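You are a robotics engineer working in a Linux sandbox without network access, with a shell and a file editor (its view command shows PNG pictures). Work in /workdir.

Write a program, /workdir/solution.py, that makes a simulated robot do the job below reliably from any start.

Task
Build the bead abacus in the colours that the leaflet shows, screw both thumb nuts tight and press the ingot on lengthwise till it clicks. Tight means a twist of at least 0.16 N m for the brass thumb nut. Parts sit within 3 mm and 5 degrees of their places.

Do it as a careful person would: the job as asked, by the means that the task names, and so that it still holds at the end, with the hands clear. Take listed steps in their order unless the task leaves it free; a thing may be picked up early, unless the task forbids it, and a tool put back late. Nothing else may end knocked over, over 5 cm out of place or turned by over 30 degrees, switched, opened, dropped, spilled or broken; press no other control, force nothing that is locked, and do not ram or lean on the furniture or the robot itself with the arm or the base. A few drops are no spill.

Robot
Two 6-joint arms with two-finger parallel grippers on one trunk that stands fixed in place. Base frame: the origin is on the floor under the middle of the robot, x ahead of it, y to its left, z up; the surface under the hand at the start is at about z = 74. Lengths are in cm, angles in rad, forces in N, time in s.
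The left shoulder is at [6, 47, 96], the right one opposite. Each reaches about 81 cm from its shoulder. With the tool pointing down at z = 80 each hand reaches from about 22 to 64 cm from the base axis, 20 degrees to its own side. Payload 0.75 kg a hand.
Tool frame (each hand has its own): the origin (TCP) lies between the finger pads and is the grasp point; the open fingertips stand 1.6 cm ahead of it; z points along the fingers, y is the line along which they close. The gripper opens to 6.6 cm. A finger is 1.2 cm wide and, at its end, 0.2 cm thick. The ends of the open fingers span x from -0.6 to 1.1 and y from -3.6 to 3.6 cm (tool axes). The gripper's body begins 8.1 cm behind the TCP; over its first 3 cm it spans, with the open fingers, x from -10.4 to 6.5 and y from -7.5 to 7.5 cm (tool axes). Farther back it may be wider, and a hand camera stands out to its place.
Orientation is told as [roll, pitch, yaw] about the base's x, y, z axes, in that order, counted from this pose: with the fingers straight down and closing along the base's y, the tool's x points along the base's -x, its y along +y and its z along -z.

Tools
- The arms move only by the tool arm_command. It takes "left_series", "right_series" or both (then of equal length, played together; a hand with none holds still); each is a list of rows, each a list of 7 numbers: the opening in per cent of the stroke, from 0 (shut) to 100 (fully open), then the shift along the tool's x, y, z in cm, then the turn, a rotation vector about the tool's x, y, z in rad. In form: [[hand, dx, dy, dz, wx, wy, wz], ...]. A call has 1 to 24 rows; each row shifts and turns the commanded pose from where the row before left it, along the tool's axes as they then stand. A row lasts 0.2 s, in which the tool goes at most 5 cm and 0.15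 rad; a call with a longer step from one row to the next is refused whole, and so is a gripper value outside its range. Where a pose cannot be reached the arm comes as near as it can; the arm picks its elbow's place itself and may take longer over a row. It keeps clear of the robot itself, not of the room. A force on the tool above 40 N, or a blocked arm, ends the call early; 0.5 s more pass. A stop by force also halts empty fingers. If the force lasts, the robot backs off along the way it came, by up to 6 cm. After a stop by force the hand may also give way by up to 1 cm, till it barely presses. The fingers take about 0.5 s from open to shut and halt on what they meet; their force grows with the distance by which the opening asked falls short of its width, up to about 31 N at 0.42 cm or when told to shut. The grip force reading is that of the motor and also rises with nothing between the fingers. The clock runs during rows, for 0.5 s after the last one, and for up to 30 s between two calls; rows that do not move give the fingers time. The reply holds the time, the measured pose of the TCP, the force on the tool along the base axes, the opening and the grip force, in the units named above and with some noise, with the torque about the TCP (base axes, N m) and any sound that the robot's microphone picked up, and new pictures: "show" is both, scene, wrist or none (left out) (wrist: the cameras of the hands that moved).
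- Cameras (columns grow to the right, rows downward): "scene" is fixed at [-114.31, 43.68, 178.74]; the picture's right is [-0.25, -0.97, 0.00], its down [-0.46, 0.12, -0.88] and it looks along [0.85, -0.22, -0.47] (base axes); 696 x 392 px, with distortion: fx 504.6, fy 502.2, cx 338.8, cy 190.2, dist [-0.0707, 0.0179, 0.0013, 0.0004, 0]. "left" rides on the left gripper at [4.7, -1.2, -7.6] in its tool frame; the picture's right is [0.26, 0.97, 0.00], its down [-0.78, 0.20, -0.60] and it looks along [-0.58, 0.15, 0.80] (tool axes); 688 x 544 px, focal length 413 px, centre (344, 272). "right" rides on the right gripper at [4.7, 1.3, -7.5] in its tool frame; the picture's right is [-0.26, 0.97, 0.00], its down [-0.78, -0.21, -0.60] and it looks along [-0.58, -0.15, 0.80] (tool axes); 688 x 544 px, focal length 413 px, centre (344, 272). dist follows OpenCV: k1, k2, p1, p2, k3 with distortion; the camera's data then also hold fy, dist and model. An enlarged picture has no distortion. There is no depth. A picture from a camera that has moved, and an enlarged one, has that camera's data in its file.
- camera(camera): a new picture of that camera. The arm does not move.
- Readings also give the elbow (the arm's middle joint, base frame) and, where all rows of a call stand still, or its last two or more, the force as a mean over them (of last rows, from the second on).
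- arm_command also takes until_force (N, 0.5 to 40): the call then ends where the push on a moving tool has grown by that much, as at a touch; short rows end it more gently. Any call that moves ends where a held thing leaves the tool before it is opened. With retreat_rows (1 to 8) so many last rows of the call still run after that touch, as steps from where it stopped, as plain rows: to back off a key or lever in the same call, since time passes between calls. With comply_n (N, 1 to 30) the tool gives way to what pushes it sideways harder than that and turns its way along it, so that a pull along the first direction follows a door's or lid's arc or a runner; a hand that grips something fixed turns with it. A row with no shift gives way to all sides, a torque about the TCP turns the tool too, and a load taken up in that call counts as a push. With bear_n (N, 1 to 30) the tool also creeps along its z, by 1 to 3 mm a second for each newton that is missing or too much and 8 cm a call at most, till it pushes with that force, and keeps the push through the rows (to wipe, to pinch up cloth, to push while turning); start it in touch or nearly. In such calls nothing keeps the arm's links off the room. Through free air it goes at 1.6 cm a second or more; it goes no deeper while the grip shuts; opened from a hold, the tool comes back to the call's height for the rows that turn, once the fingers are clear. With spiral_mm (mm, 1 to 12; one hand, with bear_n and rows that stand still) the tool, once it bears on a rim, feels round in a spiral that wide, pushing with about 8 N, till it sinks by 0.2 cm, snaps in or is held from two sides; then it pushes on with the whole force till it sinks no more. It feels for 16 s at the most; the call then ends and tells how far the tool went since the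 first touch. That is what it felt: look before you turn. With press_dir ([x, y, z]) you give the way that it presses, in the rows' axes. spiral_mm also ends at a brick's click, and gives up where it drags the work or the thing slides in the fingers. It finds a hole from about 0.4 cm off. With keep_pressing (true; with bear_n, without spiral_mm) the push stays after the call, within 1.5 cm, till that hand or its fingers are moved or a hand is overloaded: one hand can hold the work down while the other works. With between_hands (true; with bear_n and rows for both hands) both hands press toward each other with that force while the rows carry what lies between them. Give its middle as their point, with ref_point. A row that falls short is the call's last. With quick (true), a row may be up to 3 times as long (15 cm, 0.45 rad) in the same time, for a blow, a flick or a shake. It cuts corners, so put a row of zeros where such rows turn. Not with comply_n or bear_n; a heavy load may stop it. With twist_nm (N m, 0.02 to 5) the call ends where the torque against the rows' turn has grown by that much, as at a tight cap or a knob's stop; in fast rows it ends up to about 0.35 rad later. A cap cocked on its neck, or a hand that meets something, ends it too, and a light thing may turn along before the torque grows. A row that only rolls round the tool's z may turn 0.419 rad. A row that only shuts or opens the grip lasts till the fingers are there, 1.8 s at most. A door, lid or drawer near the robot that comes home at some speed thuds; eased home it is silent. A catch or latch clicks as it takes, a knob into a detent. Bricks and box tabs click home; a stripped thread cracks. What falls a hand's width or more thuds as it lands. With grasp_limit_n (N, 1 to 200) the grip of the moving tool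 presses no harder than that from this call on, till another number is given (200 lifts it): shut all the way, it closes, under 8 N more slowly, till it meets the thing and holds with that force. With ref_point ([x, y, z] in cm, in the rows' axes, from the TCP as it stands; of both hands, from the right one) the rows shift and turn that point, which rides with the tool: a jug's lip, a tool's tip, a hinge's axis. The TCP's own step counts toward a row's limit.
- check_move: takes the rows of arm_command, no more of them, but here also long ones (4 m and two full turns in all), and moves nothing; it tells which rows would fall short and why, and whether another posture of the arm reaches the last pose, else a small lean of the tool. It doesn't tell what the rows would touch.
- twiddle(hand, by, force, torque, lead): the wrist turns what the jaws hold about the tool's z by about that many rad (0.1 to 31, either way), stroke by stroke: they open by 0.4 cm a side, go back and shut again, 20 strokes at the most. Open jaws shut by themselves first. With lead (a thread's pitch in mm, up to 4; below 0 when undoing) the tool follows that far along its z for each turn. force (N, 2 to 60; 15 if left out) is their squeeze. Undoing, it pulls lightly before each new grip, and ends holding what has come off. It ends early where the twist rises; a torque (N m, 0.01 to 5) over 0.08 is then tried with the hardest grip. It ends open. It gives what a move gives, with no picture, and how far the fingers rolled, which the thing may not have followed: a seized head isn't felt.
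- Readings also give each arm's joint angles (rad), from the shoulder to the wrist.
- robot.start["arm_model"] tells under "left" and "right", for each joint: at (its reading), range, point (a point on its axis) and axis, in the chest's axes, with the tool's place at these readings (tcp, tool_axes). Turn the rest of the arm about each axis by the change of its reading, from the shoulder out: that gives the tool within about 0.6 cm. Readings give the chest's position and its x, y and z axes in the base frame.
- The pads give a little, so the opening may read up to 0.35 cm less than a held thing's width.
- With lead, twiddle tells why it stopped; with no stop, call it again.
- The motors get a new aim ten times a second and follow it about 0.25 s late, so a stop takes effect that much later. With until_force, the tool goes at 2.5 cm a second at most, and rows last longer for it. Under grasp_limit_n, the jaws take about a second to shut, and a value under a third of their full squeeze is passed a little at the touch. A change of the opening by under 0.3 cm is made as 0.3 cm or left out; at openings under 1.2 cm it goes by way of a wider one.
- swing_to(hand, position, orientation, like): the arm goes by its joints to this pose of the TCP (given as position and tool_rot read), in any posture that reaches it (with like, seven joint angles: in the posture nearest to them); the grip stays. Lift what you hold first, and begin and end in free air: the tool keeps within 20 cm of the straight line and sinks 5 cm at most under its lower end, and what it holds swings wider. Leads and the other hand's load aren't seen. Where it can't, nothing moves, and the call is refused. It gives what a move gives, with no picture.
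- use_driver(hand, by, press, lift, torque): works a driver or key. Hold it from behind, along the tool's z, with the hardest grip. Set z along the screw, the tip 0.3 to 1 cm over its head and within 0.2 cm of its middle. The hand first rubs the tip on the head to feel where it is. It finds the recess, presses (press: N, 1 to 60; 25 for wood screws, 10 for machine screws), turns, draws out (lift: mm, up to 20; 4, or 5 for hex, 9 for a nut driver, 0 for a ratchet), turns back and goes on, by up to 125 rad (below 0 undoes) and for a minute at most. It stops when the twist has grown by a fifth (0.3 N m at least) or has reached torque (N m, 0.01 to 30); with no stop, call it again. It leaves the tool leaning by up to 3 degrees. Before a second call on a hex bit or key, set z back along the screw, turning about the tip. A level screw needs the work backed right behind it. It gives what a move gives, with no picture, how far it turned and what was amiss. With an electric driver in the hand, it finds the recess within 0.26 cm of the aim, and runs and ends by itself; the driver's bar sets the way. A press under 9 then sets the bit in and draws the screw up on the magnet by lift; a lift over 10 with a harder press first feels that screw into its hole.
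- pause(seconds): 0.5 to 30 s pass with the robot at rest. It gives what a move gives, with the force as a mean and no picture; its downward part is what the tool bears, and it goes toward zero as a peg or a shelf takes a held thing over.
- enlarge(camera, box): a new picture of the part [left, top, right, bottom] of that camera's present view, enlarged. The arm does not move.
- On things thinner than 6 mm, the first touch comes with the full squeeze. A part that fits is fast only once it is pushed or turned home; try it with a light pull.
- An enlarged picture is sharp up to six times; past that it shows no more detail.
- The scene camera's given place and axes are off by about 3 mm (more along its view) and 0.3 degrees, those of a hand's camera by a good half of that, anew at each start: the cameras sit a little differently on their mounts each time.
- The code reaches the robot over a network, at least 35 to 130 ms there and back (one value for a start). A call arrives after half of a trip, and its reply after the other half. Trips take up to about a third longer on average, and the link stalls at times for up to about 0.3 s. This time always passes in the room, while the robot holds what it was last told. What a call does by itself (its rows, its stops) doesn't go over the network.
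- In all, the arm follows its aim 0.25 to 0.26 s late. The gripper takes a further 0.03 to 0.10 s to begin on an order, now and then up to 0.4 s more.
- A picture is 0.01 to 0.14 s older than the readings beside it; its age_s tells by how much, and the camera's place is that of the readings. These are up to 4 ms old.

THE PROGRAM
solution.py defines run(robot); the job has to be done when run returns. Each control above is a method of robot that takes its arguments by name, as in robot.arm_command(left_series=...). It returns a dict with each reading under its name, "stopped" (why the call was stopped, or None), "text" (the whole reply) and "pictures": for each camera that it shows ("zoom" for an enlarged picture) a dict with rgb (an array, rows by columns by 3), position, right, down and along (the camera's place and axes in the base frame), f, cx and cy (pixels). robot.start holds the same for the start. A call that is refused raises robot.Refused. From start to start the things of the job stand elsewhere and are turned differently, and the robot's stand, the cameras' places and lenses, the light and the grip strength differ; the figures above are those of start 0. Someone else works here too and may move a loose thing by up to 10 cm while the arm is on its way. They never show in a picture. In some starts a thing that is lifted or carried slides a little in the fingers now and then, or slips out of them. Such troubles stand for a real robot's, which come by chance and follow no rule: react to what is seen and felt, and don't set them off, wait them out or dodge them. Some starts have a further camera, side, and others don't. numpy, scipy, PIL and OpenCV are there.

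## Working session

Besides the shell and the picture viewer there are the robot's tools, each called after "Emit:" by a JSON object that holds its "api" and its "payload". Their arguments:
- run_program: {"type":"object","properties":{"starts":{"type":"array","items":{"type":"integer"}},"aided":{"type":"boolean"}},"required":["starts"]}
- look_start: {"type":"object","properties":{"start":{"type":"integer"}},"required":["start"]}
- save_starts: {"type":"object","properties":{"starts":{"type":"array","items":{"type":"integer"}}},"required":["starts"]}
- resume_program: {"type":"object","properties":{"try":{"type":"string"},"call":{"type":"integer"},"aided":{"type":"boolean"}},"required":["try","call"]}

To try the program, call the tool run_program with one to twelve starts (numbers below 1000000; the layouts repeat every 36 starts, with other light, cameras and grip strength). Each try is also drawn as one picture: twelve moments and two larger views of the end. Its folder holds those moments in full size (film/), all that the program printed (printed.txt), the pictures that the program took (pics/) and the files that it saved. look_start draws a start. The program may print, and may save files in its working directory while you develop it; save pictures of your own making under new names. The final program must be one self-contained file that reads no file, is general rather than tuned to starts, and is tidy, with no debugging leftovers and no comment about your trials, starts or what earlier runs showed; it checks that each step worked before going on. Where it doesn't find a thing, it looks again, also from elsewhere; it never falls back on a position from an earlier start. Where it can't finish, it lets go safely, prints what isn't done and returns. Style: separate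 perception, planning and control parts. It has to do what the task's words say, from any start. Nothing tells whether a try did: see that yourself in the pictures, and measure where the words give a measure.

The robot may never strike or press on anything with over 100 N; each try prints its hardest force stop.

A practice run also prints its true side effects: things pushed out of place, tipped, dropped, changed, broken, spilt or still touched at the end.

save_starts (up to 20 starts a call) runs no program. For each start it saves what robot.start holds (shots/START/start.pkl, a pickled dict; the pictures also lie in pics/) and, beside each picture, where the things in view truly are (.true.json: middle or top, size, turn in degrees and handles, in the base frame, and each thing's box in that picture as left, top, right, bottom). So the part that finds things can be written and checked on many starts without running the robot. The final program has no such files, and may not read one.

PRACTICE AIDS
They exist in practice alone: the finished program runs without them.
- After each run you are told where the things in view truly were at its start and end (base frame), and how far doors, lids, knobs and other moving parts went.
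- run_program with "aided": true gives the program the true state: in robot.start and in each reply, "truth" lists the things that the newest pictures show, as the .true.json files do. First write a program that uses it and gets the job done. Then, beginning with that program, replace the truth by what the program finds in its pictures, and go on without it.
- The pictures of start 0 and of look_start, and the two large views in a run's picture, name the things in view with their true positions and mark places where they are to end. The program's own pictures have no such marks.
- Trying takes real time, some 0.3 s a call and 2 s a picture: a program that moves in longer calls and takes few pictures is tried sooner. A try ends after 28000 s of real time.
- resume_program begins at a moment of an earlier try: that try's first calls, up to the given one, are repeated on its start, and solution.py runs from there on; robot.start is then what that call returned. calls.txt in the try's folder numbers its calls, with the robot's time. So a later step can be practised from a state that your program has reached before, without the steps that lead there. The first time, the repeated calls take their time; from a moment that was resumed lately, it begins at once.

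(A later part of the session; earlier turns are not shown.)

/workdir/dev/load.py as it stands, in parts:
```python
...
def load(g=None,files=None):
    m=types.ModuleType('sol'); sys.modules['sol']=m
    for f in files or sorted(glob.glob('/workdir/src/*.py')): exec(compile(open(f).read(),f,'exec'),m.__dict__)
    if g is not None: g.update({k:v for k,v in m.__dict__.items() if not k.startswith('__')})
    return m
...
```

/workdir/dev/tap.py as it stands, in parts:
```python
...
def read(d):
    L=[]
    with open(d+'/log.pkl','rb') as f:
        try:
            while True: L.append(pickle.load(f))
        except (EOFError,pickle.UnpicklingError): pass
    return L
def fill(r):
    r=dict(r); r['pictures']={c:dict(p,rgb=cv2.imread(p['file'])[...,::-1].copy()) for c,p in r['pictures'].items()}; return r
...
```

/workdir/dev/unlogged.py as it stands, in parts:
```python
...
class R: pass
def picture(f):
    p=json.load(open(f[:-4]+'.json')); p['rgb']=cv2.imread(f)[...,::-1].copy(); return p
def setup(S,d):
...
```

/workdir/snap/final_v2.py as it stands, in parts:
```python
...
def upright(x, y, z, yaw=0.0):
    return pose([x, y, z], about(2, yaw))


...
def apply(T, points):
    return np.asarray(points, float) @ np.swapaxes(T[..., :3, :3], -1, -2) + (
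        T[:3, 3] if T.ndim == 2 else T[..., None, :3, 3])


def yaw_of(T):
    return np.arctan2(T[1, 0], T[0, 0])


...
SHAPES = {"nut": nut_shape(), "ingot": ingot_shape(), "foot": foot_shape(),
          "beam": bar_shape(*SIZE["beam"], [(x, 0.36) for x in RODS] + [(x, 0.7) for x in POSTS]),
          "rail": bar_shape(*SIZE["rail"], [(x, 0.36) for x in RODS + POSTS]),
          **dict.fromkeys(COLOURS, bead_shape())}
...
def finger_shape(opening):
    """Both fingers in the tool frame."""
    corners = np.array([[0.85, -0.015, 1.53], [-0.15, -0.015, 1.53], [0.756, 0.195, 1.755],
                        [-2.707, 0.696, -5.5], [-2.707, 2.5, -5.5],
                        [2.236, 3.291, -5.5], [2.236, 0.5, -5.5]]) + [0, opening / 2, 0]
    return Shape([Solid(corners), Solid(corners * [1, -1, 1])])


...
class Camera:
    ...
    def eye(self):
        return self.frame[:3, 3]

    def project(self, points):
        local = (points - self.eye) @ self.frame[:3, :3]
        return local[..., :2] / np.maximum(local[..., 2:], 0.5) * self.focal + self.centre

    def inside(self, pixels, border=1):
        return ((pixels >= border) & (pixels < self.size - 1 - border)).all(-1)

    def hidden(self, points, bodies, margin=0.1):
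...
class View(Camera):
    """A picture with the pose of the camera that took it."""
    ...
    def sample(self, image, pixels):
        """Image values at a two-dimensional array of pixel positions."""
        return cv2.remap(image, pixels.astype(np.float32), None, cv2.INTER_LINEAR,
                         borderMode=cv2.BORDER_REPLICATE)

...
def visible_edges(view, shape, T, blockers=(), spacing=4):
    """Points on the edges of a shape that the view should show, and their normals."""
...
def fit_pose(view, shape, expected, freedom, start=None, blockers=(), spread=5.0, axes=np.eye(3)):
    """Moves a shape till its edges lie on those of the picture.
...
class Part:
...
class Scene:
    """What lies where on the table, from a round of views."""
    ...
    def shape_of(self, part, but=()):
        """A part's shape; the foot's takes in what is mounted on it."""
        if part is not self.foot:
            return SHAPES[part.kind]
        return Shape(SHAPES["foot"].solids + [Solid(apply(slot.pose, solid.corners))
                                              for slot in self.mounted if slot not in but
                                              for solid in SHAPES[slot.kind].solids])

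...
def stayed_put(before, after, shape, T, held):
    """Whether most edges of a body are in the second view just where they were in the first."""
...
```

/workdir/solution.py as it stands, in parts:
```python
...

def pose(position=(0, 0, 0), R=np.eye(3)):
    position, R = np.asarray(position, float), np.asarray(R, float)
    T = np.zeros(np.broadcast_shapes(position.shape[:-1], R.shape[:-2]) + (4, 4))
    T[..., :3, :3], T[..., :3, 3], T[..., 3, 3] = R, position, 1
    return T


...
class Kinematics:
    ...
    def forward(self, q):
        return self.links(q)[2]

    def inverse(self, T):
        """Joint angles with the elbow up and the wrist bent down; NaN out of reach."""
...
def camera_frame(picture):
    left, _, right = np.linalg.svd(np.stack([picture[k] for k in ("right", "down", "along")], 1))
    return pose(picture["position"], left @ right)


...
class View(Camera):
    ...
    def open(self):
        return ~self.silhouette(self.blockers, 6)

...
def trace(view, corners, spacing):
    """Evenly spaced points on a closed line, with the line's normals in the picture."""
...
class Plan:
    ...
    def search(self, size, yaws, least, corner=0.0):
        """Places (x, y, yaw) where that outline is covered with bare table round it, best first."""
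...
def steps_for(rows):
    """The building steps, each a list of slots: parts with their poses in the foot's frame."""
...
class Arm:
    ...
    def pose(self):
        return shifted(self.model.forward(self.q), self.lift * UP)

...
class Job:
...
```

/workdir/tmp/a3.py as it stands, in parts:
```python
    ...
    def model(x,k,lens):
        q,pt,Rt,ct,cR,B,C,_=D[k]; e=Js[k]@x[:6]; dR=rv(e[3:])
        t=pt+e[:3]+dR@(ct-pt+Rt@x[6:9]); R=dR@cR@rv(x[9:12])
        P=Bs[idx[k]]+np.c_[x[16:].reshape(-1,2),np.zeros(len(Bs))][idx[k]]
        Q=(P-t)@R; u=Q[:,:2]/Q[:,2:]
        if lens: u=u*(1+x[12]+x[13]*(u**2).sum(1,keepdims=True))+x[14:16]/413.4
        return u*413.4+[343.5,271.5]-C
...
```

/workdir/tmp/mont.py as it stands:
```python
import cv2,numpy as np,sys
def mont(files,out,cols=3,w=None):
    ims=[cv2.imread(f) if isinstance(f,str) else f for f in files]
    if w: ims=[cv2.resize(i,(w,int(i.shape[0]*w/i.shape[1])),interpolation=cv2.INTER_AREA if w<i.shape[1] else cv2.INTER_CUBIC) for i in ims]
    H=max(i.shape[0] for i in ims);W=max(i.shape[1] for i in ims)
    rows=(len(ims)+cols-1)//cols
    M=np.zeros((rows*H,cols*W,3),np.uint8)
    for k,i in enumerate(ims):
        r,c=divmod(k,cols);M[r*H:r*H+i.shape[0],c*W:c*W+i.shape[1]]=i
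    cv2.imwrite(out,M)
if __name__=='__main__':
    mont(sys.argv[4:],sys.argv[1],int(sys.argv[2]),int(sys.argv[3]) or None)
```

```bash
cd /workdir; cat dev/tap.py dev/stopat.py dev/tracer.py dev/load.py dev/ed.py dev/unlogged.py; cat tmp/scn.py; ls runs | tr '\n' ' '; nproc; free -g; df -h . | tail -1
```

```text
"""dev only: logs every call; can replay a logged try first"""
import pickle,cv2,os,numpy as np,time
class Refused(Exception): pass
def read(d):
    L=[]
    with open(d+'/log.pkl','rb') as f:
        try:
            while True: L.append(pickle.load(f))
        except (EOFError,pickle.UnpicklingError): pass
    return L
def fill(r):
    r=dict(r); r['pictures']={c:dict(p,rgb=cv2.imread(p['file'])[...,::-1].copy()) for c,p in r['pictures'].items()}; return r
class End(BaseException): pass
class Tap:
    def __init__(s,robot,replay=None,upto=10**9,log=True):
        s.robot=robot; s.n=0; s.Refused=robot.Refused if robot else Refused; s.old=read(replay)[:upto+1] if replay else []; s.f=open('log.pkl','wb') if log else None; s.last=None; s.diverged=None
        s.start=s._do('start',{})
    def _do(s,name,k):
        if s.n<len(s.old):
            e=s.old[s.n]
            if e[0]!=name: raise End(f'replay diverged at {s.n}: {e[0]} vs {name}')
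            r=e[2] if isinstance(e[2],str) else fill(e[2])
        elif s.robot is None: raise End('log ended')
        else:
            try: r=s.robot.start if name=='start' else getattr(s.robot,name)(**k)
            except s.Refused as x: r=str(x)
            d=r
            if not isinstance(r,str):
                d=dict(r); d['pictures']={}
                for c,p in r['pictures'].items():
                    fn=os.path.abspath(f'im{s.n:04d}_{c}.png'); cv2.imwrite(fn,p['rgb'][...,::-1],[cv2.IMWRITE_PNG_COMPRESSION,1]); d['pictures'][c]={**{a:b for a,b in p.items() if a!='rgb'},'file':fn}
            e=(name,k,d)
        if s.f: pickle.dump(e,s.f); s.f.flush()
        s.n+=1; s.last=r
        if isinstance(r,str): raise s.Refused(r)
        return r
    def __getattr__(s,name): return lambda **k:s._do(name,k)
"""dev: replay a logged try with its own snapshot up to call n and hand back the live objects"""
import sys,re; sys.path.insert(0,'/workdir/dev')
from load import *; from tap import *
def replay(d,upto,hook=None):
    txt=open(d+'/solution.py').read(); snap=re.search(r"files=\['(.*?)'",txt).group(1); S=load(files=[snap]); tap=Tap(None,d,upto,log=False); jobs=[]
    skip=int(re.search(r'steps_done=(\d+)',txt).group(1)); init=S.Job.__init__
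    def skipping(j,r): init(j,r); j.steps_done=skip; jobs.append(j)
    S.Job.__init__=skipping
    m=re.search(r"if '(tmp/.*?)'",txt)
    if m: exec(open('/workdir/'+m.group(1)).read(),dict(S=S,tap=tap,out=open('/dev/null','w')))
    if hook: hook(S,tap)
    try: S.run(tap)
    except End as e: print(e)
    return S,tap,jobs[0]
def freeze(sc): return dict({k:v for k,v in sc.__dict__.items() if k not in('foot','parts','mounted')},foot=sc.foot.pose,parts=[(p.kind,p.pose) for p in sc.parts],mounted=[(p.kind,p.pose) for p in sc.mounted])
def thaw(S,d):
    sc=S.Scene.__new__(S.Scene); sc.__dict__.update(d); sc.foot=S.Part('foot',d['foot']); sc.mounted=[S.Part(*p) for p in d['mounted']]; sc.parts=[S.Part(*p) for p in d['parts']]; return sc
"""dev only: logs what the program measures and decides"""
import numpy as np,time,traceback
def install(S,tap,out):
    def say(*a): print('%4d %6.1f'%(tap.n,state['t']()),*a,file=out,flush=True)
    def tm():
        return state['last']
    state={'t':tm,'last':0.,'fit':None,'nfit':0,'cum':0}
    def clock():
        r=tap.last
        if isinstance(r,dict) and 'time_s' in r:
            state['last']=r['time_s']
            if r is not state.get('r') and any(w in r['text'] for w in ('short','could not','near as','itself')): print('%4d %6.1f NOTE'%(tap.n,r['time_s']),r['text'][:200].replace('\n',' / '),file=out)
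            state['r']=r
    def v(a,n=2): return '['+' '.join('%.*f'%(n,x) for x in np.ravel(a))+']'
    def delta(T,E): return v(T[:3,3]-E[:3,3])+v(np.degrees(S.rotation_vector(T[:3,:3]@E[:3,:3].T)),1)
    def wrap(owner,name,after=None,before=None):
        f=getattr(owner,name)
        def g(*a,**k):
            clock(); c=before(*a,**k) if before else None
            try: r=f(*a,**k)
            except S.Setback as e:
                clock()
                if not getattr(e,'told',0) and not isinstance(e,S.Resisted): e.told=1; say('!!!! SETBACK in',name,':',e)
                raise
            clock()
            if after: after(r,c,*a,**k)
            return r
        setattr(owner,name,g)
    def fitted(r,c,view,shape,expected,*a,**k): state['fit']=r; state['nfit']+=1
    wrap(S,'fit_pose',fitted)
    def sp(r,c,*a,**k): state['fit']=r
    wrap(S,'search_pose',sp)
    def fs(): f=state['fit']; n=state['nfit']; state['nfit']=0; return 'sup %.2f n %d%s'%(f.support,f.count,' x%d'%n if n>1 else '')
    def zero(*a,**k): state['nfit']=0
    def truth(name,T,h):
        r=tap.last; l=[t for t in r.get('truth',[]) if name in t['name']] if isinstance(r,dict) else []
        if not l or T is None: return ''
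        c=S.apply(T,[0,0,h/2]); t=min(l,key=lambda t:np.linalg.norm(c-t['centre']))
        return '' if np.linalg.norm(c-t['centre'])>3 else ' -true'+v(c-t['centre'])+(' tilt %d'%t['tilt'] if t['tilt']>1 else '')
    nm=lambda k:'bead' if k in S.COLOURS else k
    wrap(S,'locate_part',lambda r,c,view,scene,part:say('  part',part.kind,fs(),'NONE' if r is None else delta(r,part.pose),truth(nm(part.kind),r,S.SIZE[part.kind][2])),zero)
    wrap(S,'locate_foot',lambda r,c,view,scene,*a,**k:say('  foot',fs(),'NONE' if r is None else delta(r,scene.foot.pose),truth('foot',r,17.4)),zero)
    wrap(S,'locate_held',lambda r,c,view,tool,part:say('  held',fs(),'NONE' if r is None else v(r[:3,3])+' d'+delta(r,part.pose)+truth(nm(part.kind),tool@r,S.SIZE[part.kind][2])),zero)
    wrap(S,'locate_mounted',lambda r,c,view,scene,foot,slot,**k:say('  mounted',slot.kind,fs(),'NONE' if r is None else delta(r,slot.pose)),zero)
    wrap(S,'locate_nut',lambda r,c,view,e:say('  nut',fs(),'NONE' if r is None else delta(r,e)+' intool'+v((np.linalg.inv(view.blockers[0][1])@r)[:3,3])),zero)
    wrap(S,'stayed_put',lambda r,c,b,a,*x:say('  CAUGHT' if not r else '  MISS loose','rise %.2f'%(a.eye[2]-b.eye[2])))
    def tw0(arm,t,p): state['cum0']=arm.rolled; return arm.pose
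    def tw(r,c,arm,t,p): state['cum']+=arm.rolled-state['cum0']; say('  TIGHTEN %.3f'%t,r,'CUM %.2f w %.2f tw %.2f F %.1f z %.2f'%(state['cum'],arm.width,arm.reply[arm.side+'_moment'][2],arm.push,arm.pose[2,3]),'drift',v((S.apply(arm.pose,p)-S.apply(c,p))@arm.pose[:3,:3]))
    wrap(S.Arm,'twist_up',tw,tw0); wrap(S.Hand,'start_nut',None,lambda *a,**k:state.update(cum=0))
    wrap(S,'read_leaflet',lambda r,c,*a:say('leaflet',[x and ''.join(y[0] for y in x) for x in r]))
    wrap(S.Arm,'aim',lambda r,c,arm,*a,**k:say('  aim off %.2f in %d lean %.1f'%(r,tap.n-c,np.degrees(S.lean_of(arm.pose)))),lambda *a,**k:tap.n)
    wrap(S.Arm,'sink',lambda r,c,arm,d,*a:say('  sink %.2f ->'%d,v(arm.pose[:3,3]-c),'F %.1f'%arm.push),lambda arm,*a:arm.pose[:3,3])
    wrap(S.Arm,'press',lambda r,c,arm,f,over:say('  press F %.1f'%arm.push,v(arm.pose[:2,3]-over),'z %.2f'%arm.pose[2,3],arm.sounds[-20:]))
    wrap(S.Arm,'roll',lambda r,c,arm,angle,**k:(state.update(cum=state['cum']+(angle if arm.opening==0 else 0)),say('  roll %.3f at %.3f tw %.2f F %.1f w %.2f'%(angle,arm.rolled,arm.reply[arm.side+'_moment'][2],arm.push,arm.width),v(arm.pose[:3,3]))))
    wrap(S.Arm,'grip',lambda r,c,arm,o:o==0 and say('  grip w %.2f'%arm.width))
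    wrap(S.Hand,'settle',lambda r,c,h,tool,point,**k:say('  settle in %d'%(tap.n-c),v(S.apply(h.arm.pose,point)-S.apply(tool,point))),lambda *a,**k:tap.n)
    wrap(S.Hand,'travel',lambda r,c,h,tool:say('  travel',v(tool[:3,3],0),'err',v(h.arm.pose[:3,3]-tool[:3,3],1),'%.1fs'%(state['last']-c)),lambda *a:state['last'])
    wrap(S.Hand,'perform',None,lambda h,t:say('TASK',h.arm.side,t.part.kind,v(t.part.xy,1),'tilt %.0f'%np.degrees(S.lean_of(t.tool)),'cost %.1f'%t.cost,'slot '+v(t.slot.pose[[0,2],3],1) if t.slot else 'to '+v(t.goal[:2,3],0)))
    wrap(S.Hand,'thread',lambda r,c,h,slot,foot:say('  thread','MISS' if r is None else 'depth %.2f'%(S.tip_of(slot)-h.height_in(r))))
    for n in ('refasten','pick','set_down','fit','finish','slide_down','snap','screw','take_nut'):
        if hasattr(S.Hand,n): wrap(S.Hand,n)
    wrap(S.Job,'survey',lambda r,c,j:say('SURVEY rounds',j.rounds,'foot',v(j.scene.foot.xy,1),'%.0f'%np.degrees(S.yaw_of(j.scene.foot.pose)),dict(S.Counter(p.kind for p in j.scene.parts)),'mounted',len(j.scene.mounted)))
    wrap(S.Job,'inspect',lambda r,c,j,slots:say('SEEN',len(r),'of',len(slots),'seated',sum(S.is_seated(*i) for i in r.items())))
    wrap(S.Job,'calibrate',lambda r,c,j,shots:say('CAL',j.calibrated,*[v(np.degrees(a.offsets),1)+v((np.linalg.inv(a.told_mount)@a.mount)[:3,3]) for a in j.arms]))
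    wrap(S.Job,'attempt')
    return say
import glob,types,sys,pickle,numpy as np
np.set_printoptions(precision=2,suppress=True,linewidth=170)
def source(): return '\n\n'.join(open(f).read() for f in sorted(glob.glob('/workdir/src/*.py')))
def load(g=None,files=None):
    m=types.ModuleType('sol'); sys.modules['sol']=m
    for f in files or sorted(glob.glob('/workdir/src/*.py')): exec(compile(open(f).read(),f,'exec'),m.__dict__)
    if g is not None: g.update({k:v for k,v in m.__dict__.items() if not k.startswith('__')})
    return m
sys.path.insert(0,'/workdir/tmp')
from mont import mont
import cv2
def overlay(S,view,items,gamma=.65,crop=None,scale=1,text=''):
    im=(255*(np.clip(view.rgb,0,255)/255)**gamma).astype(np.uint8)[...,::-1].copy(); o=np.zeros(2)
    if crop is not None:
        c,r=crop; M=np.array([[scale,0,r*scale-c[0]*scale],[0,scale,r*scale-c[1]*scale]],float); im=cv2.warpAffine(im,M,(int(2*r*scale),int(2*r*scale)),flags=cv2.INTER_CUBIC); o=M[:,2]
    elif scale!=1: im=cv2.warpAffine(im,np.array([[scale,0,0],[0,scale,0.]]),tuple((view.size*scale).astype(int)))
    for it in items:
        P,N=S.visible_edges(view,it[0],it[1],it[2] if len(it)>2 else ())
        if not len(P): continue
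        uv=view.project(P); m,c=S.find_edges(view,uv,N,1.)
        for p,ok in zip(uv*scale+o,(abs(m)<1.3)&(c>.03)): cv2.circle(im,tuple(np.round(p*8).astype(int)),6,(255,80,0) if ok else (255,0,255),-1,cv2.LINE_AA,3)
    cv2.putText(im,text,(3,14),0,.5,(255,255,255),1); return im
def shapefit(S,make,x0,cases,sig=None,iters=6,sp0=3):
    """cases: (view,T,freedom,blockers,args); alternates pose fits with shape steps (joint GN via Schur)"""
    x=np.array(x0,float); x0=x.copy(); Ts=[c[1] for c in cases]; sig=np.full(len(x),.2) if sig is None else np.array(sig)
    for it in range(iters):
        H=np.diag(1/sig**2); g=-(x-x0)/sig**2; sp=max(1,sp0*.6**it); sup=[]
        for i,(v,T0,fr,bl,args) in enumerate(cases):
            sh=make(*args,*x); f=S.fit_pose(v,sh,T0,fr,start=Ts[i],blockers=bl,spread=sp); T=Ts[i]=f.pose; sup.append(f.support)
            P,N=S.visible_edges(v,sh,T,bl); uv=v.project(P); m,c=S.find_edges(v,uv,N,sp); w=.3*c**2/(c**2+.04**2)/(1+(m/sp)**2)**2
            def verts(s): return np.vstack([q.corners for q in s.solids]+list(s.rims))
            V=S.apply(T,verts(sh)); segs=[]; o=0
            for r in [q.corners for q in sh.solids]:
                h=cv2.convexHull(v.project(V[o:o+len(r)]).astype(np.float32),returnPoints=False).ravel()+o; segs+=list(zip(h,np.roll(h,-1))); o+=len(r)
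            for r in sh.rims: h=np.arange(len(r))+o; segs+=list(zip(h,np.roll(h,-1))); o+=len(r)
            a,b=np.array(segs).T; D=V[b]-V[a]; t=np.clip(((P[:,None]-V[a])*D).sum(-1)/((D*D).sum(-1)+1e-12),0,1); k=np.linalg.norm(V[a]+t[...,None]*D-P[:,None],axis=-1).argmin(1); t=t[np.arange(len(P)),k][:,None]; a,b=a[k],b[k]
            Js=[]
            for j in range(len(x)):
                y=x.copy(); y[j]+=1e-3; dV=S.apply(T,verts(make(*args,*y)))-V; Js.append(((v.project(P+dV[a]*(1-t)+dV[b]*t)-uv)*N).sum(1)/1e-3)
            arm=P-T[:3,3]; Jp=np.stack([((v.project(P+1e-4*mo)-uv)*N).sum(1)/1e-4 for mo in [np.broadcast_to(e,arm.shape) for e in np.eye(3)]+[np.cross(e,arm) for e in np.eye(3)]],1); Js=np.stack(Js,1)
            st=1/np.maximum(fr,1e-4)**2; dr=np.r_[T[:3,3]-T0[:3,3],S.rotation_vector(T[:3,:3]@T0[:3,:3].T)]
            A=(Jp.T*w)@Jp+np.diag(st); B=(Jp.T*w)@Js; gp=(Jp.T*w)@m-st*dr
            H+=(Js.T*w)@Js-B.T@np.linalg.solve(A,B); g+=(Js.T*w)@m-B.T@np.linalg.solve(A,gp)
        x+=np.linalg.solve(H,g)
    print('shape',np.round(x,3).tolist(),'sd',np.round(np.sqrt(np.diag(np.linalg.inv(H))),3).tolist(),'support %.2f'%np.mean(sup)); return x,Ts
MOUNT={'left':([4.712,-1.226,-7.635],[-.5438,-.4184,1.264]),'right':([4.701,1.2635,-7.494],[-.4482,-.5825,1.7589])}
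def draw_scene(S,sc,views=None,scale=1.5):
    P=S.Plan; im=np.full(P.XY.shape[:2]+(3,),60,np.uint8); im[sc.to_edge>0]=(130,120,80)
    if views:
        pts=np.dstack([P.XY,np.full(P.XY.shape[:2],sc.table+.9)]); acc=0; n=0
        for v in views:
            px=v.project(pts); ok=(v.inside(px)&(v.sample(np.uint8(v.open),px)>0))*(v.eye[2]-sc.table)**4/np.linalg.norm(pts-v.eye,axis=-1)**4; acc=acc+v.sample(v.rgb,px)*ok[...,None]; n=n+ok
        im=(acc/(n[...,None]+1e-9)).astype(np.uint8)[...,::-1].copy(); im[sc.to_edge==0]//=2
    for h,c in ((3.,(255,0,255)),(14.,(0,0,255))): im[sc.to_clutter[h]==0]=c
    im=cv2.resize(im[::-1,::-1],None,fx=scale,fy=scale); H,W=P.XY.shape[:2]
    px=lambda p:np.round(np.stack([W-.5-(p[...,1]+72)/P.CELL,H-.5-(p[...,0]-10)/P.CELL],-1)*scale).astype(np.int32)
    for p in sc.parts+[sc.foot]:
        cv2.polylines(im,[px(S.apply(p.pose,S.rectangle(*S.SIZE[p.kind])))],True,(255,255,255),1); cv2.putText(im,p.kind[:2],tuple(int(a) for a in px(p.xy)+[7,-5]),0,.4,(0,255,255))
    cv2.polylines(im,[px(S.apply(sc.leaflet,S.SHEET_CORNERS))],True,(0,255,0),1); return im
def sub(f,a,b):
    f='/workdir/'+f; s=open(f).read(); assert s.count(a)==1,(f,a,s.count(a)); open(f,'w').write(s.replace(a,b))
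def cut(f,a,b,new):
    """replaces from the text a up to (not including) the text b; b=None: to the end"""
    f='/workdir/'+f; s=open(f).read(); assert s.count(a)==1,(f,a,s.count(a)); i=s.index(a); j=s.index(b,i) if b else len(s); open(f,'w').write(s[:i]+new+s[j:])
"""dev: rebuild calibrated views from the pictures of a try that kept no log"""
import sys,glob,os,json,pickle; sys.path.insert(0,'/workdir/dev')
from load import *
class R: pass
def picture(f):
    p=json.load(open(f[:-4]+'.json')); p['rgb']=cv2.imread(f)[...,::-1].copy(); return p
def setup(S,d):
    s=d.split('start')[-1]; r=R(); r.start=pickle.load(open(f'/workdir/shots/{s}/start.pkl','rb'))
    job=S.Job(r); arms={a.side:a for a in job.arms}
    files=sorted(glob.glob(d+'/pics/*_left.png')+glob.glob(d+'/pics/*_right.png'),key=lambda f:int(os.path.basename(f).split('_')[0]))
    files=[f for f in files if int(os.path.basename(f).split('_')[0])>0]
    def shot(f):
        a=arms[f[:-4].split('_')[-1]]; p=picture(f)
        return a,p,a.model.inverse(S.camera_frame(p)@S.inv(a.told_mount))
    job.calibrate([shot(f) for f in files[:12]])
    def view(f,width=6.6):
        if not os.path.exists(f): f=f'{d}/pics/{f}.png'
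        a,p,q=shot(f); a.reply=dict(a.reply,**{a.side+'_gripper_width':width}); return a.view_of(p,q),a.model.forward(q+a.offsets),a
    return job,view,files
"""dev: rebuild the Scene of the last n survey pictures up to a picture number"""
import sys; sys.path.insert(0,'/workdir/dev')
from unlogged import *
def survey(S,d,first,n=12,mounted=None):
    job,view,files=setup(S,d)
    fs=[f for f in files if int(os.path.basename(f).split('_')[0])>=first][:n]
    views=[view(f)[0] for f in fs]
    v0=[view(f)[0] for f in files[:12]]
    leaflet=S.find_leaflet(v0,74.0); foot=S.find_foot(views,74.0)
    job.steps=S.steps_for([('red','green','red'),('white','red','white'),('green','white','green'),('red','green','red'),('yellow',)*3])
    class K: pass
    k=K(); k.mounted=sum(job.steps,[])[:mounted or 0]; k.misses=[]; k.foot=foot
    job.scene=S.Scene(views,74.0,leaflet,foot,k)
    return job,views,fs
if __name__=='__main__':
    S=load(files=['snap/final_v2.py']) if len(sys.argv)<6 else load()
    job,views,fs=survey(S,sys.argv[1],int(sys.argv[2]),int(sys.argv[3]),int(sys.argv[4]))
    sc=job.scene; print('foot',sc.foot.xy,np.degrees(S.yaw_of(sc.foot.pose)),'leaflet',sc.leaflet[:2,3],np.degrees(S.yaw_of(sc.leaflet)))
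    for p in sc.parts: print(p.kind,p.xy,'%.0f'%np.degrees(S.yaw_of(p.pose)))
    im=np.zeros(sc.to_edge.shape+(3,),np.uint8); im[sc.to_edge>0]=(90,90,60); im[sc.to_clutter[3.0]==0]=(0,200,255); im[sc.to_clutter[14.0]==0]=(0,0,255)
    for p in [sc.foot]+sc.parts: im[p.gap(S.Plan.XY)<0]=(255,255,255)
    cv2.imwrite('tmp/scn.png',cv2.resize(im[::-1,::-1],None,fx=2,fy=2,interpolation=0))
002_start1 004_start0 005_start0 006_start16 006_start2 006_start23 007_start23 007_start4 008_start23 009_start23 010_start23 011_start23 012_start23 013_start23 014_start23 015_start100 015_start39 015_start41 015_start49 015_start50 015_start54 015_start68 015_start71 016_start100 017_start100 018_start1 018_start10 018_start3 018_start5 018_start7 018_start8 019_start3 020_start3 021_start11 021_start12 021_start2 021_start4 021_start6 021_start9 022_start11 022_start2 022_start6 022_start9 023_start11 023_start2 023_start3 023_start6 024_start123 024_start125 024_start127 024_start128 024_start129 024_start130 025_start128 025_start129 025_start132 025_start133 025_start134 025_start135 026_start1001 026_start2010 026_start3019 026_start4029 026_start5002 026_start6012 027_start10031 027_start11018 027_start12027 027_start7004 027_start8013 027_start9022 029_start13006 029_start14015 029_start3019 029_start5002 029_start7004 029_start9022 030_start18037 030_start22072 030_start26185 030_start30219 030_start33900 030_start37863 030_start41873 030_start45980 030_start49733 030_start53767 030_start57664 030_start61559 033_start0 033_start1 033_start10 033_start12 033_start14 033_start16 033_start2 033_start3 033_start6 033_start7 033_start8 033_start9 2
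               total        used        free      shared  buff/cache   available
Mem:               3           0           3           0           0           3
Swap:              0           0           0
/dev/vda        252G   14G   68G  17% /
```

```bash
cd /workdir; grep -c "CAUGHT" runs/0{21,22,23,24,25,29}*/trace.txt | tr '\n' ' '; echo; grep -H "MISS loose" runs/*/trace.txt; grep -B22 -A3 "CAUGHT" runs/029_start3019/trace.txt | head -40; sed -n 690,712p runs/030_start26185/calls.txt | cut -c1-200; ls runs/030_start26185/pics | tail -60 | tr '\n' ' '
```

```text
runs/021_start11/trace.txt:2 runs/021_start12/trace.txt:2 runs/021_start2/trace.txt:2 runs/021_start4/trace.txt:2 runs/021_start6/trace.txt:1 runs/021_start9/trace.txt:2 runs/022_start11/trace.txt:0 runs/022_start2/trace.txt:2 runs/022_start6/trace.txt:1 runs/022_start9/trace.txt:2 runs/023_start11/trace.txt:2 runs/023_start2/trace.txt:2 runs/023_start3/trace.txt:2 runs/023_start6/trace.txt:2 runs/024_start123/trace.txt:2 runs/024_start125/trace.txt:2 runs/024_start127/trace.txt:2 runs/024_start128/trace.txt:2 runs/024_start129/trace.txt:1 runs/024_start130/trace.txt:2 runs/025_start128/trace.txt:2 runs/025_start129/trace.txt:2 runs/025_start132/trace.txt:2 runs/025_start133/trace.txt:2 runs/025_start134/trace.txt:2 runs/025_start135/trace.txt:2 runs/029_start13006/trace.txt:2 runs/029_start14015/trace.txt:2 runs/029_start3019/trace.txt:2 runs/029_start5002/trace.txt:2 runs/029_start7004/trace.txt:2 runs/029_start9022/trace.txt:2 
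runs/021_start2/trace.txt: 447  822.2   MISS loose rise 0.42
runs/021_start4/trace.txt: 215  397.9   MISS loose rise 0.65
runs/022_start11/trace.txt: 184  332.5   MISS loose rise 0.28
runs/022_start6/trace.txt: 289  485.3   MISS loose rise 0.74
runs/023_start2/trace.txt: 192  358.9   MISS loose rise 0.91
runs/023_start6/trace.txt: 144  258.1   MISS loose rise 0.97
runs/025_start128/trace.txt: 516  790.7   MISS loose rise 0.76
runs/029_start14015/trace.txt: 659 1050.2   MISS loose rise 0.79
runs/029_start7004/trace.txt: 603  945.8   MISS loose rise 1.07
 518  807.9   held sup 0.63 n 59 x9 [0.75 -0.05 2.41] d[-0.12 -0.05 0.37][-0.1 -1.0 0.1]
 521  817.0   travel [50 -12 80] err [-0.3 -0.0 0.1] 6.6s
 525  824.1 TASK right nut [50.0 -12.0] tilt 0 cost 1.9 slot [-8.3 16.6]
 526  828.0   travel [50 -12 82] err [-0.0 -0.1 -0.2] 3.9s
 527  828.0   part nut sup 0.78 n 54 x14 [0.02 0.44 -0.01][0.0 -0.0 -0.0] 
 530  832.6   settle in 2 [-0.10 0.05 -0.38]
 530  832.6   aim off 0.12 in 0 lean 0.3
 531  833.8   grip w 2.12
 532  833.8   held sup 0.84 n 50 [-0.19 -0.11 1.65] d[-0.03 -0.11 -0.01][-0.1 0.3 -0.0]
 534  839.2   travel [32 -3 100] err [0.0 -0.1 -0.1] 2.9s
 535  839.2   held sup 0.88 n 50 [-0.16 -0.04 1.66] d[0.03 0.07 0.01][0.1 -0.3 -0.0]
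 535  839.2   foot sup 0.91 n 585 [0.02 0.04 -0.02][0.2 -0.2 0.1] 
 537  843.0   settle in 1 [-0.04 -0.09 0.00]
 538  843.0   held sup 0.86 n 49 [-0.15 -0.02 1.62] d[0.01 0.02 -0.04][0.1 -0.2 -0.1]
 538  843.0   foot sup 0.89 n 485 [0.03 0.06 -0.04][0.2 -0.1 -0.1] 
 541  846.1   aim off 0.04 in 3 lean 0.5
 542  847.6   sink 1.07 -> [0.06 -0.02 -0.55] F 5.1
 543  849.4   roll 0.700 at 1.662 tw 0.08 F 4.2 w 2.12 [32.09 -8.46 92.86]
 544  851.1   sink -0.70 -> [-0.00 0.00 0.02] F -5.1
 546  852.6   sink -1.00 -> [0.04 -0.01 0.18] F -6.6
 547  853.9   sink -1.20 -> [-0.04 0.01 0.22] F -8.2
 548  855.3   sink -1.40 -> [-0.08 -0.04 0.42] F -6.8
 549  855.3   CAUGHT rise 0.87
 550  857.6   sink 1.13 -> [0.63 -0.73 -0.82] F 3.5
 550  857.6   thread depth 0.06
 551  862.2   travel [32 12 97] err [0.0 0.2 0.0] 4.6s
--
 663 1045.0   travel [30 -45 104] err [0.5 -0.1 -0.5] 4.0s
 663 1045.0 TASK left nut [44.0 8.0] tilt 0 cost 3.6 slot [8.3 16.6]
 664 1048.8   travel [44 8 82] err [0.0 -0.0 0.2] 3.8s
 665 1048.8   part nut sup 0.76 n 54 x6 [-0.23 -0.10 -0.00][-0.0 -0.0 0.0] 
 667 1052.1   settle in 1 [-0.01 0.06 -0.06]
 667 1052.1   aim off 0.07 in 0 lean 0.1
 668 1053.3   grip w 2.30
 669 1053.3   held sup 0.82 n 62 [-0.14 0.05 1.94] d[-0.10 0.05 -0.05][-0.0 0.7 0.0]
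 671 1059.5   travel [33 2 100] err [0.3 0.0 -0.2] 3.8s
 672 1059.5   held sup 0.80 n 64 [-0.20 0.06 1.95] d[-0.06 0.01 0.01][-0.1 -0.2 0.0]
 672 1059.5   foot sup 0.87 n 526 [-0.22 0.12 0.02][-0.1 0.0 -0.2] 
 674 1063.3   settle in 1 [0.12 0.03 0.07]
 675 1063.3   held sup 0.81 n 64 [-0.22 0.04 1.93] d[-0.02 -0.02 -0.01][-0.1 -0.1 -0.0]
690 1100.1 s arm_command
691 1100.1 s camera
692 1104.2 s arm_command
693 1104.2 s camera
694 1109.7 s arm_command
695 1111.5 s arm_command
696 1111.5 s camera
697 1113.7 s arm_command
698 1113.8 s camera
699 1116.0 s arm_command
700 1116.1 s camera
701 1118.7 s arm_command
702 1121.5 s arm_command
703 1121.6 s camera
704 1124.0 s arm_command
705 1124.1 s camera
706 1128.1 s arm_command
707 1128.2 s camera
708 1133.6 s arm_command
709 1135.4 s arm_command
710 1135.5 s camera
711 1137.7 s arm_command
712 1137.8 s camera
924_right.json 924_right.png 926_right.json 926_right.png 928_right.json 928_right.png 931_left.json 931_left.png 933_left.json 933_left.png 935_left.json 935_left.png 942_left.json 942_left.png 944_left.json 944_left.png 946_left.json 946_left.png 950_left.json 950_left.png 952_left.json 952_left.png 954_left.json 954_left.png 957_right.json 957_right.png 959_right.json 959_right.png 961_right.json 961_right.png 964_right.json 964_right.png 966_right.json 966_right.png 968_right.json 968_right.png 973_left.json 973_left.png 975_left.json 975_left.png 977_left.json 977_left.png 980_left.json 980_left.png 982_left.json 982_left.png 984_left.json 984_left.png 987_right.json 987_right.png 989_right.json 989_right.png 991_right.json 991_right.png 995_right.json 995_right.png 997_right.json 997_right.png 999_right.json 999_right.png 
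```

```bash
cd /workdir; cat > tmp/n1.py <<'EOF'
# extracts the picture pairs of the nut's pull test
import sys,re,glob,os,json,pickle; sys.path.insert(0,'/workdir/dev')
from unlogged import *; from tap import *
S=load(files=['snap/final_v2.py'])
steps=S.steps_for([('red','green','red'),('white','red','white'),('green','white','green'),('red','green','red'),('yellow',)*3])
out=[]
def add(d,label,arm,pa,pb,skip):
    vs=[]
    for p in (pa,pb):
        q=arm.model.inverse(S.camera_frame(p)@S.inv(arm.told_mount)); tool=arm.model.forward(q+arm.offsets)
        vs.append(dict(pic={k:p[k] for k in ('f','cx','cy','rgb')},frame=tool@arm.mount,tool=tool))
    out.append(dict(d=d,label=label,views=vs,skip=skip))
for d in sorted(glob.glob('runs/02[1-59]_*')):
    if not os.path.exists(d+'/trace.txt'): continue
    t=open(d+'/trace.txt').read(); ev=re.findall(r'^ *(\d+) +\S+ +(CAUGHT|MISS loose)',t,re.M)
    if not ev: continue
    L=read(d); r=R(); r.start=fill(L[0][2]); job=S.Job(r)
    cal=re.findall(r'CAL True \[(.*?)\]\[(.*?)\] \[(.*?)\]\[(.*?)\]',t)[-1]
    for i,a in enumerate(job.arms):
        a.offsets=np.radians(np.array(cal[2*i].split(),float)); a.mount=a.told_mount@S.pose(np.array(cal[2*i+1].split(),float))
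    arms={a.side:a for a in job.arms}
    for n,lab in ev:
        n=int(n)-1; cams=[i for i in range(n,n-12,-1) if L[i][0]=='camera'][:2]; side=L[n][1]['camera']
        add(d+'@%d'%n,lab[:4],arms[side],fill(L[cams[1]][2])['pictures'][side],fill(L[cams[0]][2])['pictures'][side],int(re.search(r'steps_done=(\d+)',open(d+'/solution.py').read()).group(1)))
    print(d,len(out),flush=True)
for d in sorted(glob.glob('runs/030_*')):
    files=sorted(glob.glob(d+'/pics/*_left.png')+glob.glob(d+'/pics/*_right.png'),key=lambda f:int(os.path.basename(f).split('_')[0]))
    js=[json.load(open(f[:-4]+'.json')) for f in files]; pairs=[]
    for i in range(len(files)-1):
        a,b=js[i],js[i+1]; dp=np.subtract(b['position'],a['position'])
        if files[i][-8:]==files[i+1][-8:] and 0.15<dp[2]<1.8 and np.hypot(*dp[:2])<.8 and 99<a['position'][2]<102.5 and np.dot(a['right'],b['right'])>.998: pairs.append(i)
    if not pairs: continue
    job,view,_=setup(S,d); arms={a.side:a for a in job.arms}
    for i in pairs: add(files[i],'?',arms[files[i][:-4].split('_')[-1]],picture(files[i]),picture(files[i+1]),0)
    print(d,len(out),flush=True)
pickle.dump(out,open('tmp/pulls.pkl','wb'))
EOF
time python3 tmp/n1.py 2>&1 | tail -15
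```

```text
runs/025_start135 54
runs/029_start13006 56
runs/029_start14015 59
runs/029_start3019 61
runs/029_start5002 63
runs/029_start7004 66
runs/029_start9022 68
runs/030_start22072 70
runs/030_start26185 72
runs/030_start30219 74
runs/030_start33900 77
runs/030_start41873 79
runs/030_start45980 82
runs/030_start53767 84
runs/030_start61559 86
real	0m25.175s
user	0m23.339s
sys	0m1.011s
```

```bash
cd /workdir; cat > tmp/n2.py <<'EOF'
import sys,pickle; sys.path.insert(0,'/workdir/dev')
from load import *
S=load(files=['snap/final_v2.py']); D=pickle.load(open('tmp/pulls.pkl','rb'))
steps=S.steps_for([('red','green','red'),('white','red','white'),('green','white','green'),('red','green','red'),('yellow',)*3])
sc=S.Scene.__new__(S.Scene); sc.foot=S.Part('foot',np.eye(4))
for e in D:
    sc.mounted=sum(steps[e['skip']:7],[]); sh=sc.shape_of(sc.foot)
    b=e['views'][0]; v=S.View(b['pic'],b['frame'],[(S.finger_shape(2.15),b['tool'])])
    nut=S.apply(b['tool'],[-.1,0,1.8]); held=(S.SHAPES['nut'],S.pose(nut)); best=None
    x=-8.3 if nut[1]<0 else 8.3
    for yaw in (80,90,100,72,108):
        T=S.upright(nut[0],nut[1],74.0,np.radians(yaw))@S.upright(-x,0,0)
        f=S.fit_pose(v,sh,T,np.array([.4,.4,.2,.005,.005,.08]),blockers=[held],spread=10)
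        if best is None or f.support>best.support: best=f
        if best.support>.75: break
    e.update(foot=best.pose,x=x,nut=nut,sup=best.support); print(e['d'],e['label'],'%.2f'%best.support,best.count,'%.0f'%np.degrees(S.yaw_of(best.pose)),flush=True)
pickle.dump(D,open('tmp/pulls.pkl','wb'))
EOF
time python3 tmp/n2.py 2>&1 | awk '$3<0.7'
```

```text
runs/021_start11@197 CAUG 0.68 75 101
runs/021_start12@810 CAUG 0.19 268 78
runs/021_start2@446 MISS 0.28 225 75
runs/021_start2@465 CAUG 0.16 32 108
runs/021_start9@352 CAUG 0.28 170 70
runs/024_start127@1062 CAUG 0.24 297 71
runs/029_start9022@517 CAUG 0.43 478 79
real	0m21.783s
user	0m39.477s
sys	0m0.204s
```

```bash
cd /workdir; cat > tmp/n3.py <<'EOF'
import sys,pickle; sys.path.insert(0,'/workdir/dev')
from load import *
S=load(globals(),files=['snap/final_v2.py']); D=pickle.load(open('tmp/pulls.pkl','rb'))
steps=S.steps_for([('red','green','red'),('white','red','white'),('green','white','green'),('red','green','red'),('yellow',)*3])
sc=S.Scene.__new__(S.Scene); sc.foot=S.Part('foot',np.eye(4))
def curve(before,after,shape,T,held,shares):
    points, normals = visible_edges(before, shape, T, [held],spacing=3)
    pixels=before.project(points); stay=after.project(points)
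    keep=(norm(points-held[1][:3,3],axis=1)<R)&(np.abs(((stay-pixels)*normals).sum(1))>2.5)&~after.hidden(points,after.blockers+[(held[0],after.frame@inv(before.frame)@held[1])])&after.inside(stay,6)
    pixels,stay,normals=pixels[keep],stay[keep],normals[keep]
    if not keep.any(): return np.zeros(len(shares)),0
    across=normals[:,None]*np.arange(-4,4.1)[:,None]
    def profile(view,px):
        p=np.log(view.sample(view.rgb,px[:,None]+across)+10); p=(p-p.mean(1,keepdims=True)).reshape(len(p),-1); return p/np.hypot(norm(p,axis=1,keepdims=True),.15)
    p0=profile(before,pixels)
    return np.array([(p0*profile(after,stay+s*(pixels-stay))).sum(1).mean() for s in shares]),keep.sum()
R=8
shares=np.arange(-.3,1.21,.1)
for i,e in enumerate(D):
    sc.mounted=sum(steps[e['skip']:7],[]); sh=sc.shape_of(sc.foot)
    b,a=[S.View(w['pic'],w['frame'],[(S.finger_shape(2.15),w['tool'])]) for w in e['views']]
    held=(S.SHAPES['nut'],S.pose(e['nut'])); c,n=curve(b,a,sh,e['foot'],held,shares)
    old=S.stayed_put(b,a,sh,e['foot'],held)
    print('%2d %-22s %s %s sup%.2f rise %.2f n%3d best %4.1f'%(i,e['d'][5:].replace('/pics/',' ')[:22].replace('start',''),e['label'][0],'L' if old else 'C',e['sup'],a.eye[2]-b.eye[2],n,shares[c.argmax()]),' '.join('%2d'%round(10*x) for x in c[1::2]),'%.2f'%c.max())
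EOF
time python3 tmp/n3.py 2>&1
```

```text
 0 021_11@197             C C sup0.68 rise 0.11 n 14 best  0.9  3  4  6  7  8  9  9  8 0.93
 1 021_11@451             C C sup0.94 rise 0.09 n 89 best  0.9 -1  0  3  5  7  8  8  7 0.86
 2 021_12@185             C C sup0.87 rise 0.07 n 42 best  1.0  3  5  6  7  8  9  9  9 0.94
 3 021_12@810             C C sup0.19 rise 0.08 n 32 best  0.9  6  7  8  8  9  9  9  9 0.95
 4 021_2@180              C C sup0.87 rise 0.04 n 42 best  1.0  4  6  7  8  9  9 10  9 0.97
 5 021_2@446              M C sup0.28 rise 0.42 n 54 best  0.0  2  5  4  1  1  0  0 -1 0.53
 6 021_2@465              C C sup0.16 rise 0.42 n  4 best  1.2 -2  0 -1 -2  0 -1 -2  1 0.14
 7 021_4@214              M L sup0.80 rise 0.65 n 77 best  0.0  7  9  7  5  4  4  3  1 0.87
 8 021_4@231              C C sup0.81 rise 0.09 n 32 best  0.7  7  8  8  9  9  9  8  8 0.86
 9 021_4@465              C L sup0.86 rise 0.08 n 36 best  1.0  5  6  7  8  9  9 10  9 0.95
10 021_6@142              C C sup0.91 rise 0.03 n  0 best -0.3  0  0  0  0  0  0  0  0 0.00
11 021_9@184              C C sup0.93 rise 0.48 n106 best  0.6  5  6  7  8  8  8  7  6 0.79
12 021_9@352              C L sup0.28 rise 0.05 n  0 best -0.3  0  0  0  0  0  0  0  0 0.00
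13 022_11@183             M C sup0.94 rise 0.28 n 21 best  0.4  7  8  8  8  8  8  7  6 0.81
14 022_2@178              C C sup0.73 rise 0.42 n 57 best  1.2  2  2  3  4  5  7  7  8 0.78
15 022_2@317              C C sup0.84 rise 0.65 n 71 best  0.8 -1 -1  2  5  7  7  6  5 0.74
16 022_6@144              C C sup0.91 rise 0.63 n 63 best  0.6  3  5  6  7  8  7  5  4 0.75
17 022_6@288              M C sup0.93 rise 0.74 n 74 best  0.8  1  1  2  4  6  7  6  5 0.69
18 022_9@151              C C sup0.93 rise 0.37 n 97 best  0.8  5  5  6  6  7  7  7  7 0.74
19 022_9@311              C C sup0.83 rise 0.31 n 20 best  0.9  3  4  6  7  8  9  9  8 0.88
20 023_11@186             C C sup0.93 rise 1.02 n 69 best  0.0  6  7  6  6  6  5  5  4 0.65
21 023_11@329             C C sup0.91 rise 0.74 n 91 best  0.7  5  5  5  6  6  6  5  5 0.60
22 023_2@191              M L sup0.89 rise 0.91 n 48 best  0.0  8  9  8  3 -3 -4 -4 -5 0.95
23 023_2@208              C C sup0.93 rise 1.04 n 47 best  0.4  0  1  4  6  5  4  3  3 0.58
24 023_2@359              C C sup0.92 rise 1.15 n113 best  0.7  2  2  2  4  5  5  4  3 0.55
25 023_3@153              C C sup0.94 rise 0.97 n 66 best  0.6 -2 -1  2  4  5  5  4  3 0.49
26 023_3@394              C C sup0.83 rise 0.73 n 21 best  0.9  1  3  4  6  7  7  7  6 0.71
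27 023_6@143              M L sup0.91 rise 0.97 n 87 best  0.0  5  6  6  5  2  0  0  0 0.65
28 023_6@157              C C sup0.98 rise 1.05 n 42 best  0.5 -1 -1  1  5  5  4  2  2 0.58
29 023_6@306              C C sup0.95 rise 1.29 n 70 best  0.7 -1  0  1  0  3  5  3  4 0.47
30 024_123@535            C C sup0.78 rise 0.90 n120 best  0.0  4  5  4  4  3  3  2  2 0.49
31 024_123@656            C C sup0.85 rise 0.81 n133 best  0.1  5  6  6  6  5  5  4  3 0.58
32 024_125@497            C C sup0.91 rise 1.10 n133 best  0.4  2  3  4  4  4  4  3  3 0.45
33 024_125@713            C C sup0.92 rise 1.11 n139 best  0.6  1  2  3  4  5  4  3  2 0.53
34 024_127@575            C C sup0.88 rise 0.78 n121 best  0.8  0  1  3  5  5  6  5  4 0.58
35 024_127@1062           C C sup0.24 rise 0.75 n 57 best  0.6  4  4  4  4  4  4  3  3 0.39
36 024_128@593            C C sup0.83 rise 0.88 n 21 best  0.6  4  6  7  8  8  8  7  6 0.81
37 024_128@814            C C sup0.91 rise 1.10 n127 best  0.5  3  4  5  6  6  6  5  4 0.60
38 024_129@523            C C sup0.77 rise 0.83 n 22 best  1.1  2  3  4  5  6  6  7  6 0.66
39 024_130@525            C C sup0.79 rise 0.74 n179 best  0.4  5  6  7  7  7  6  4  3 0.71
40 024_130@737            C C sup0.72 rise 0.67 n 23 best  0.6  1  2  3  4  4  4  4  3 0.43
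41 025_128@515            M L sup0.79 rise 0.76 n 51 best  0.0  9 10  8  6  4  2  1  0 0.95
42 025_128@531            C C sup0.76 rise 1.13 n173 best  0.7  0  0  1  2  3  3  1  0 0.33
43 025_128@644            C C sup0.84 rise 0.89 n126 best  0.6  2  4  5  6  6  6  5  5 0.63
44 025_129@569            C C sup0.85 rise 0.90 n 34 best  0.6  3  4  5  6  6  6  5  4 0.59
45 025_129@679            C C sup0.75 rise 0.82 n155 best  0.5  1  2  3  4  4  3  2  1 0.42
46 025_132@496            C C sup0.89 rise 0.99 n126 best  0.2  4  5  5  4  3  2  2  2 0.51
47 025_132@613            C C sup0.75 rise 1.19 n113 best  0.4  3  3  4  5  5  4  4  3 0.48
48 025_133@619            C C sup0.80 rise 0.81 n167 best  0.5  0  1  2  4  4  3  3  2 0.39
49 025_133@748            C C sup0.88 rise 0.93 n153 best  0.9  3  4  4  5  5  5  5  5 0.52
50 025_134@539            C C sup0.89 rise 1.14 n159 best  0.1  2  3  3  2  0  0  0  0 0.34
51 025_134@660            C C sup0.82 rise 0.79 n155 best  1.0  4  4  4  4  5  5  5  5 0.51
52 025_135@567            C C sup0.88 rise 1.27 n 44 best  0.5  1  2  5  7  7  6  5  4 0.71
53 025_135@683            C C sup0.93 rise 1.09 n170 best  0.2  5  6  6  6  5  4  4  3 0.61
54 029_13006@566          C C sup0.92 rise 0.75 n 53 best  0.8  5  5  6  6  6  7  6  6 0.68
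55 029_13006@696          C C sup0.87 rise 0.76 n114 best  0.4  6  7  7  8  7  7  6  5 0.76
56 029_14015@526          C C sup0.81 rise 0.72 n121 best  0.4  6  7  7  7  7  6  6  5 0.72
57 029_14015@658          M L sup0.85 rise 0.79 n 84 best  0.1  6  9  8  3  2  1  1  0 0.91
58 029_14015@673          C C sup0.80 rise 0.98 n 97 best  0.7 -1 -1  1  3  6  6  4  3 0.67
59 029_3019@548           C C sup0.87 rise 0.87 n 48 best  0.7 -2 -1  2  4  5  5  5  4 0.54
60 029_3019@684           C C sup0.83 rise 1.06 n120 best  0.1  1  2  3  2  3  1  1  1 0.29
61 029_5002@618           C C sup0.82 rise 1.34 n 32 best  0.7 -2 -1 -1  1  3  3  3  3 0.27
62 029_5002@744           C C sup0.90 rise 0.93 n127 best  0.9  1  2  4  5  5  5  5  4 0.53
63 029_7004@489           C C sup0.83 rise 0.91 n 37 best  0.7 -2 -1  1  4  5  5  5  4 0.52
64 029_7004@602           M L sup0.85 rise 1.07 n133 best  0.0  8  9  7  5  1  0  0  0 0.89
65 029_7004@619           C C sup0.72 rise 0.87 n121 best  0.8  2  3  3  5  6  6  5  4 0.61
66 029_9022@517           C C sup0.43 rise 1.17 n154 best  0.6  1  3  4  4  5  5  4  3 0.50
67 029_9022@687           C C sup0.76 rise 1.20 n182 best  0.1  3  4  4  2  1  1  0 -1 0.44
68 030_22072 589_lef      ? C sup0.95 rise 1.18 n129 best  0.2  2  4  5  4  2  0  0  0 0.48
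69 030_22072 721_rig      ? C sup0.89 rise 1.17 n162 best  0.6  1  1  2  3  4  3  3  2 0.36
70 030_26185 581_rig      ? C sup0.88 rise 1.22 n 38 best  0.5  4  5  7  7  7  6  4  2 0.74
71 030_26185 699_lef      ? C sup0.76 rise 0.86 n149 best  0.4  5  5  6  7  7  6  5  5 0.68
72 030_30219 693_rig      ? C sup0.81 rise 1.27 n169 best  0.3  2  2  4  4  3  2  1  1 0.45
73 030_30219 819_lef      ? C sup0.79 rise 1.01 n138 best  0.5  2  4  5  5  5  4  3  2 0.53
74 030_33900 564_rig      ? C sup0.71 rise 1.14 n 31 best  0.5  3  4  5  6  6  5  4  3 0.62
75 030_33900 678_lef      ? L sup0.80 rise 0.71 n160 best  0.0  7  9  7  4  2  1 -2 -3 0.95
76 030_33900 693_lef      ? C sup0.77 rise 1.15 n108 best  0.6  2  3  4  5  5  4  3  3 0.50
77 030_41873 573_rig      ? C sup0.79 rise 1.05 n 85 best  0.2  2  3  4  3  2  1  2  2 0.35
78 030_41873 700_lef      ? C sup0.79 rise 1.09 n177 best  0.4  2  2  3  4  4  2  2  2 0.41
79 030_45980 610_lef      ? C sup0.86 rise 0.90 n172 best  1.0  0  1  2  3  4  6  6  6 0.61
80 030_45980 754_rig      ? L sup0.91 rise 0.81 n 14 best  0.1  7 10  9  6  3  0  1  1 0.97
81 030_45980 769_rig      ? C sup0.91 rise 1.16 n167 best  0.7  0 -1 -1  1  3  3  1  0 0.34
82 030_53767 608_rig      ? C sup0.78 rise 0.75 n 78 best  0.7  2  1  1  1  2  2  1  0 0.18
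83 030_53767 724_lef      ? C sup0.82 rise 0.96 n142 best  0.5  1  2  3  4  4  3  2  1 0.40
84 030_61559 552_rig      ? C sup0.80 rise 0.80 n 86 best  0.8  4  4  5  6  7  8  7  6 0.78
85 030_61559 681_lef      ? C sup0.70 rise 0.71 n172 best  0.3  3  6  7  7  6  5  3  2 0.73
real	0m11.604s
user	0m21.317s
sys	0m0.124s
```

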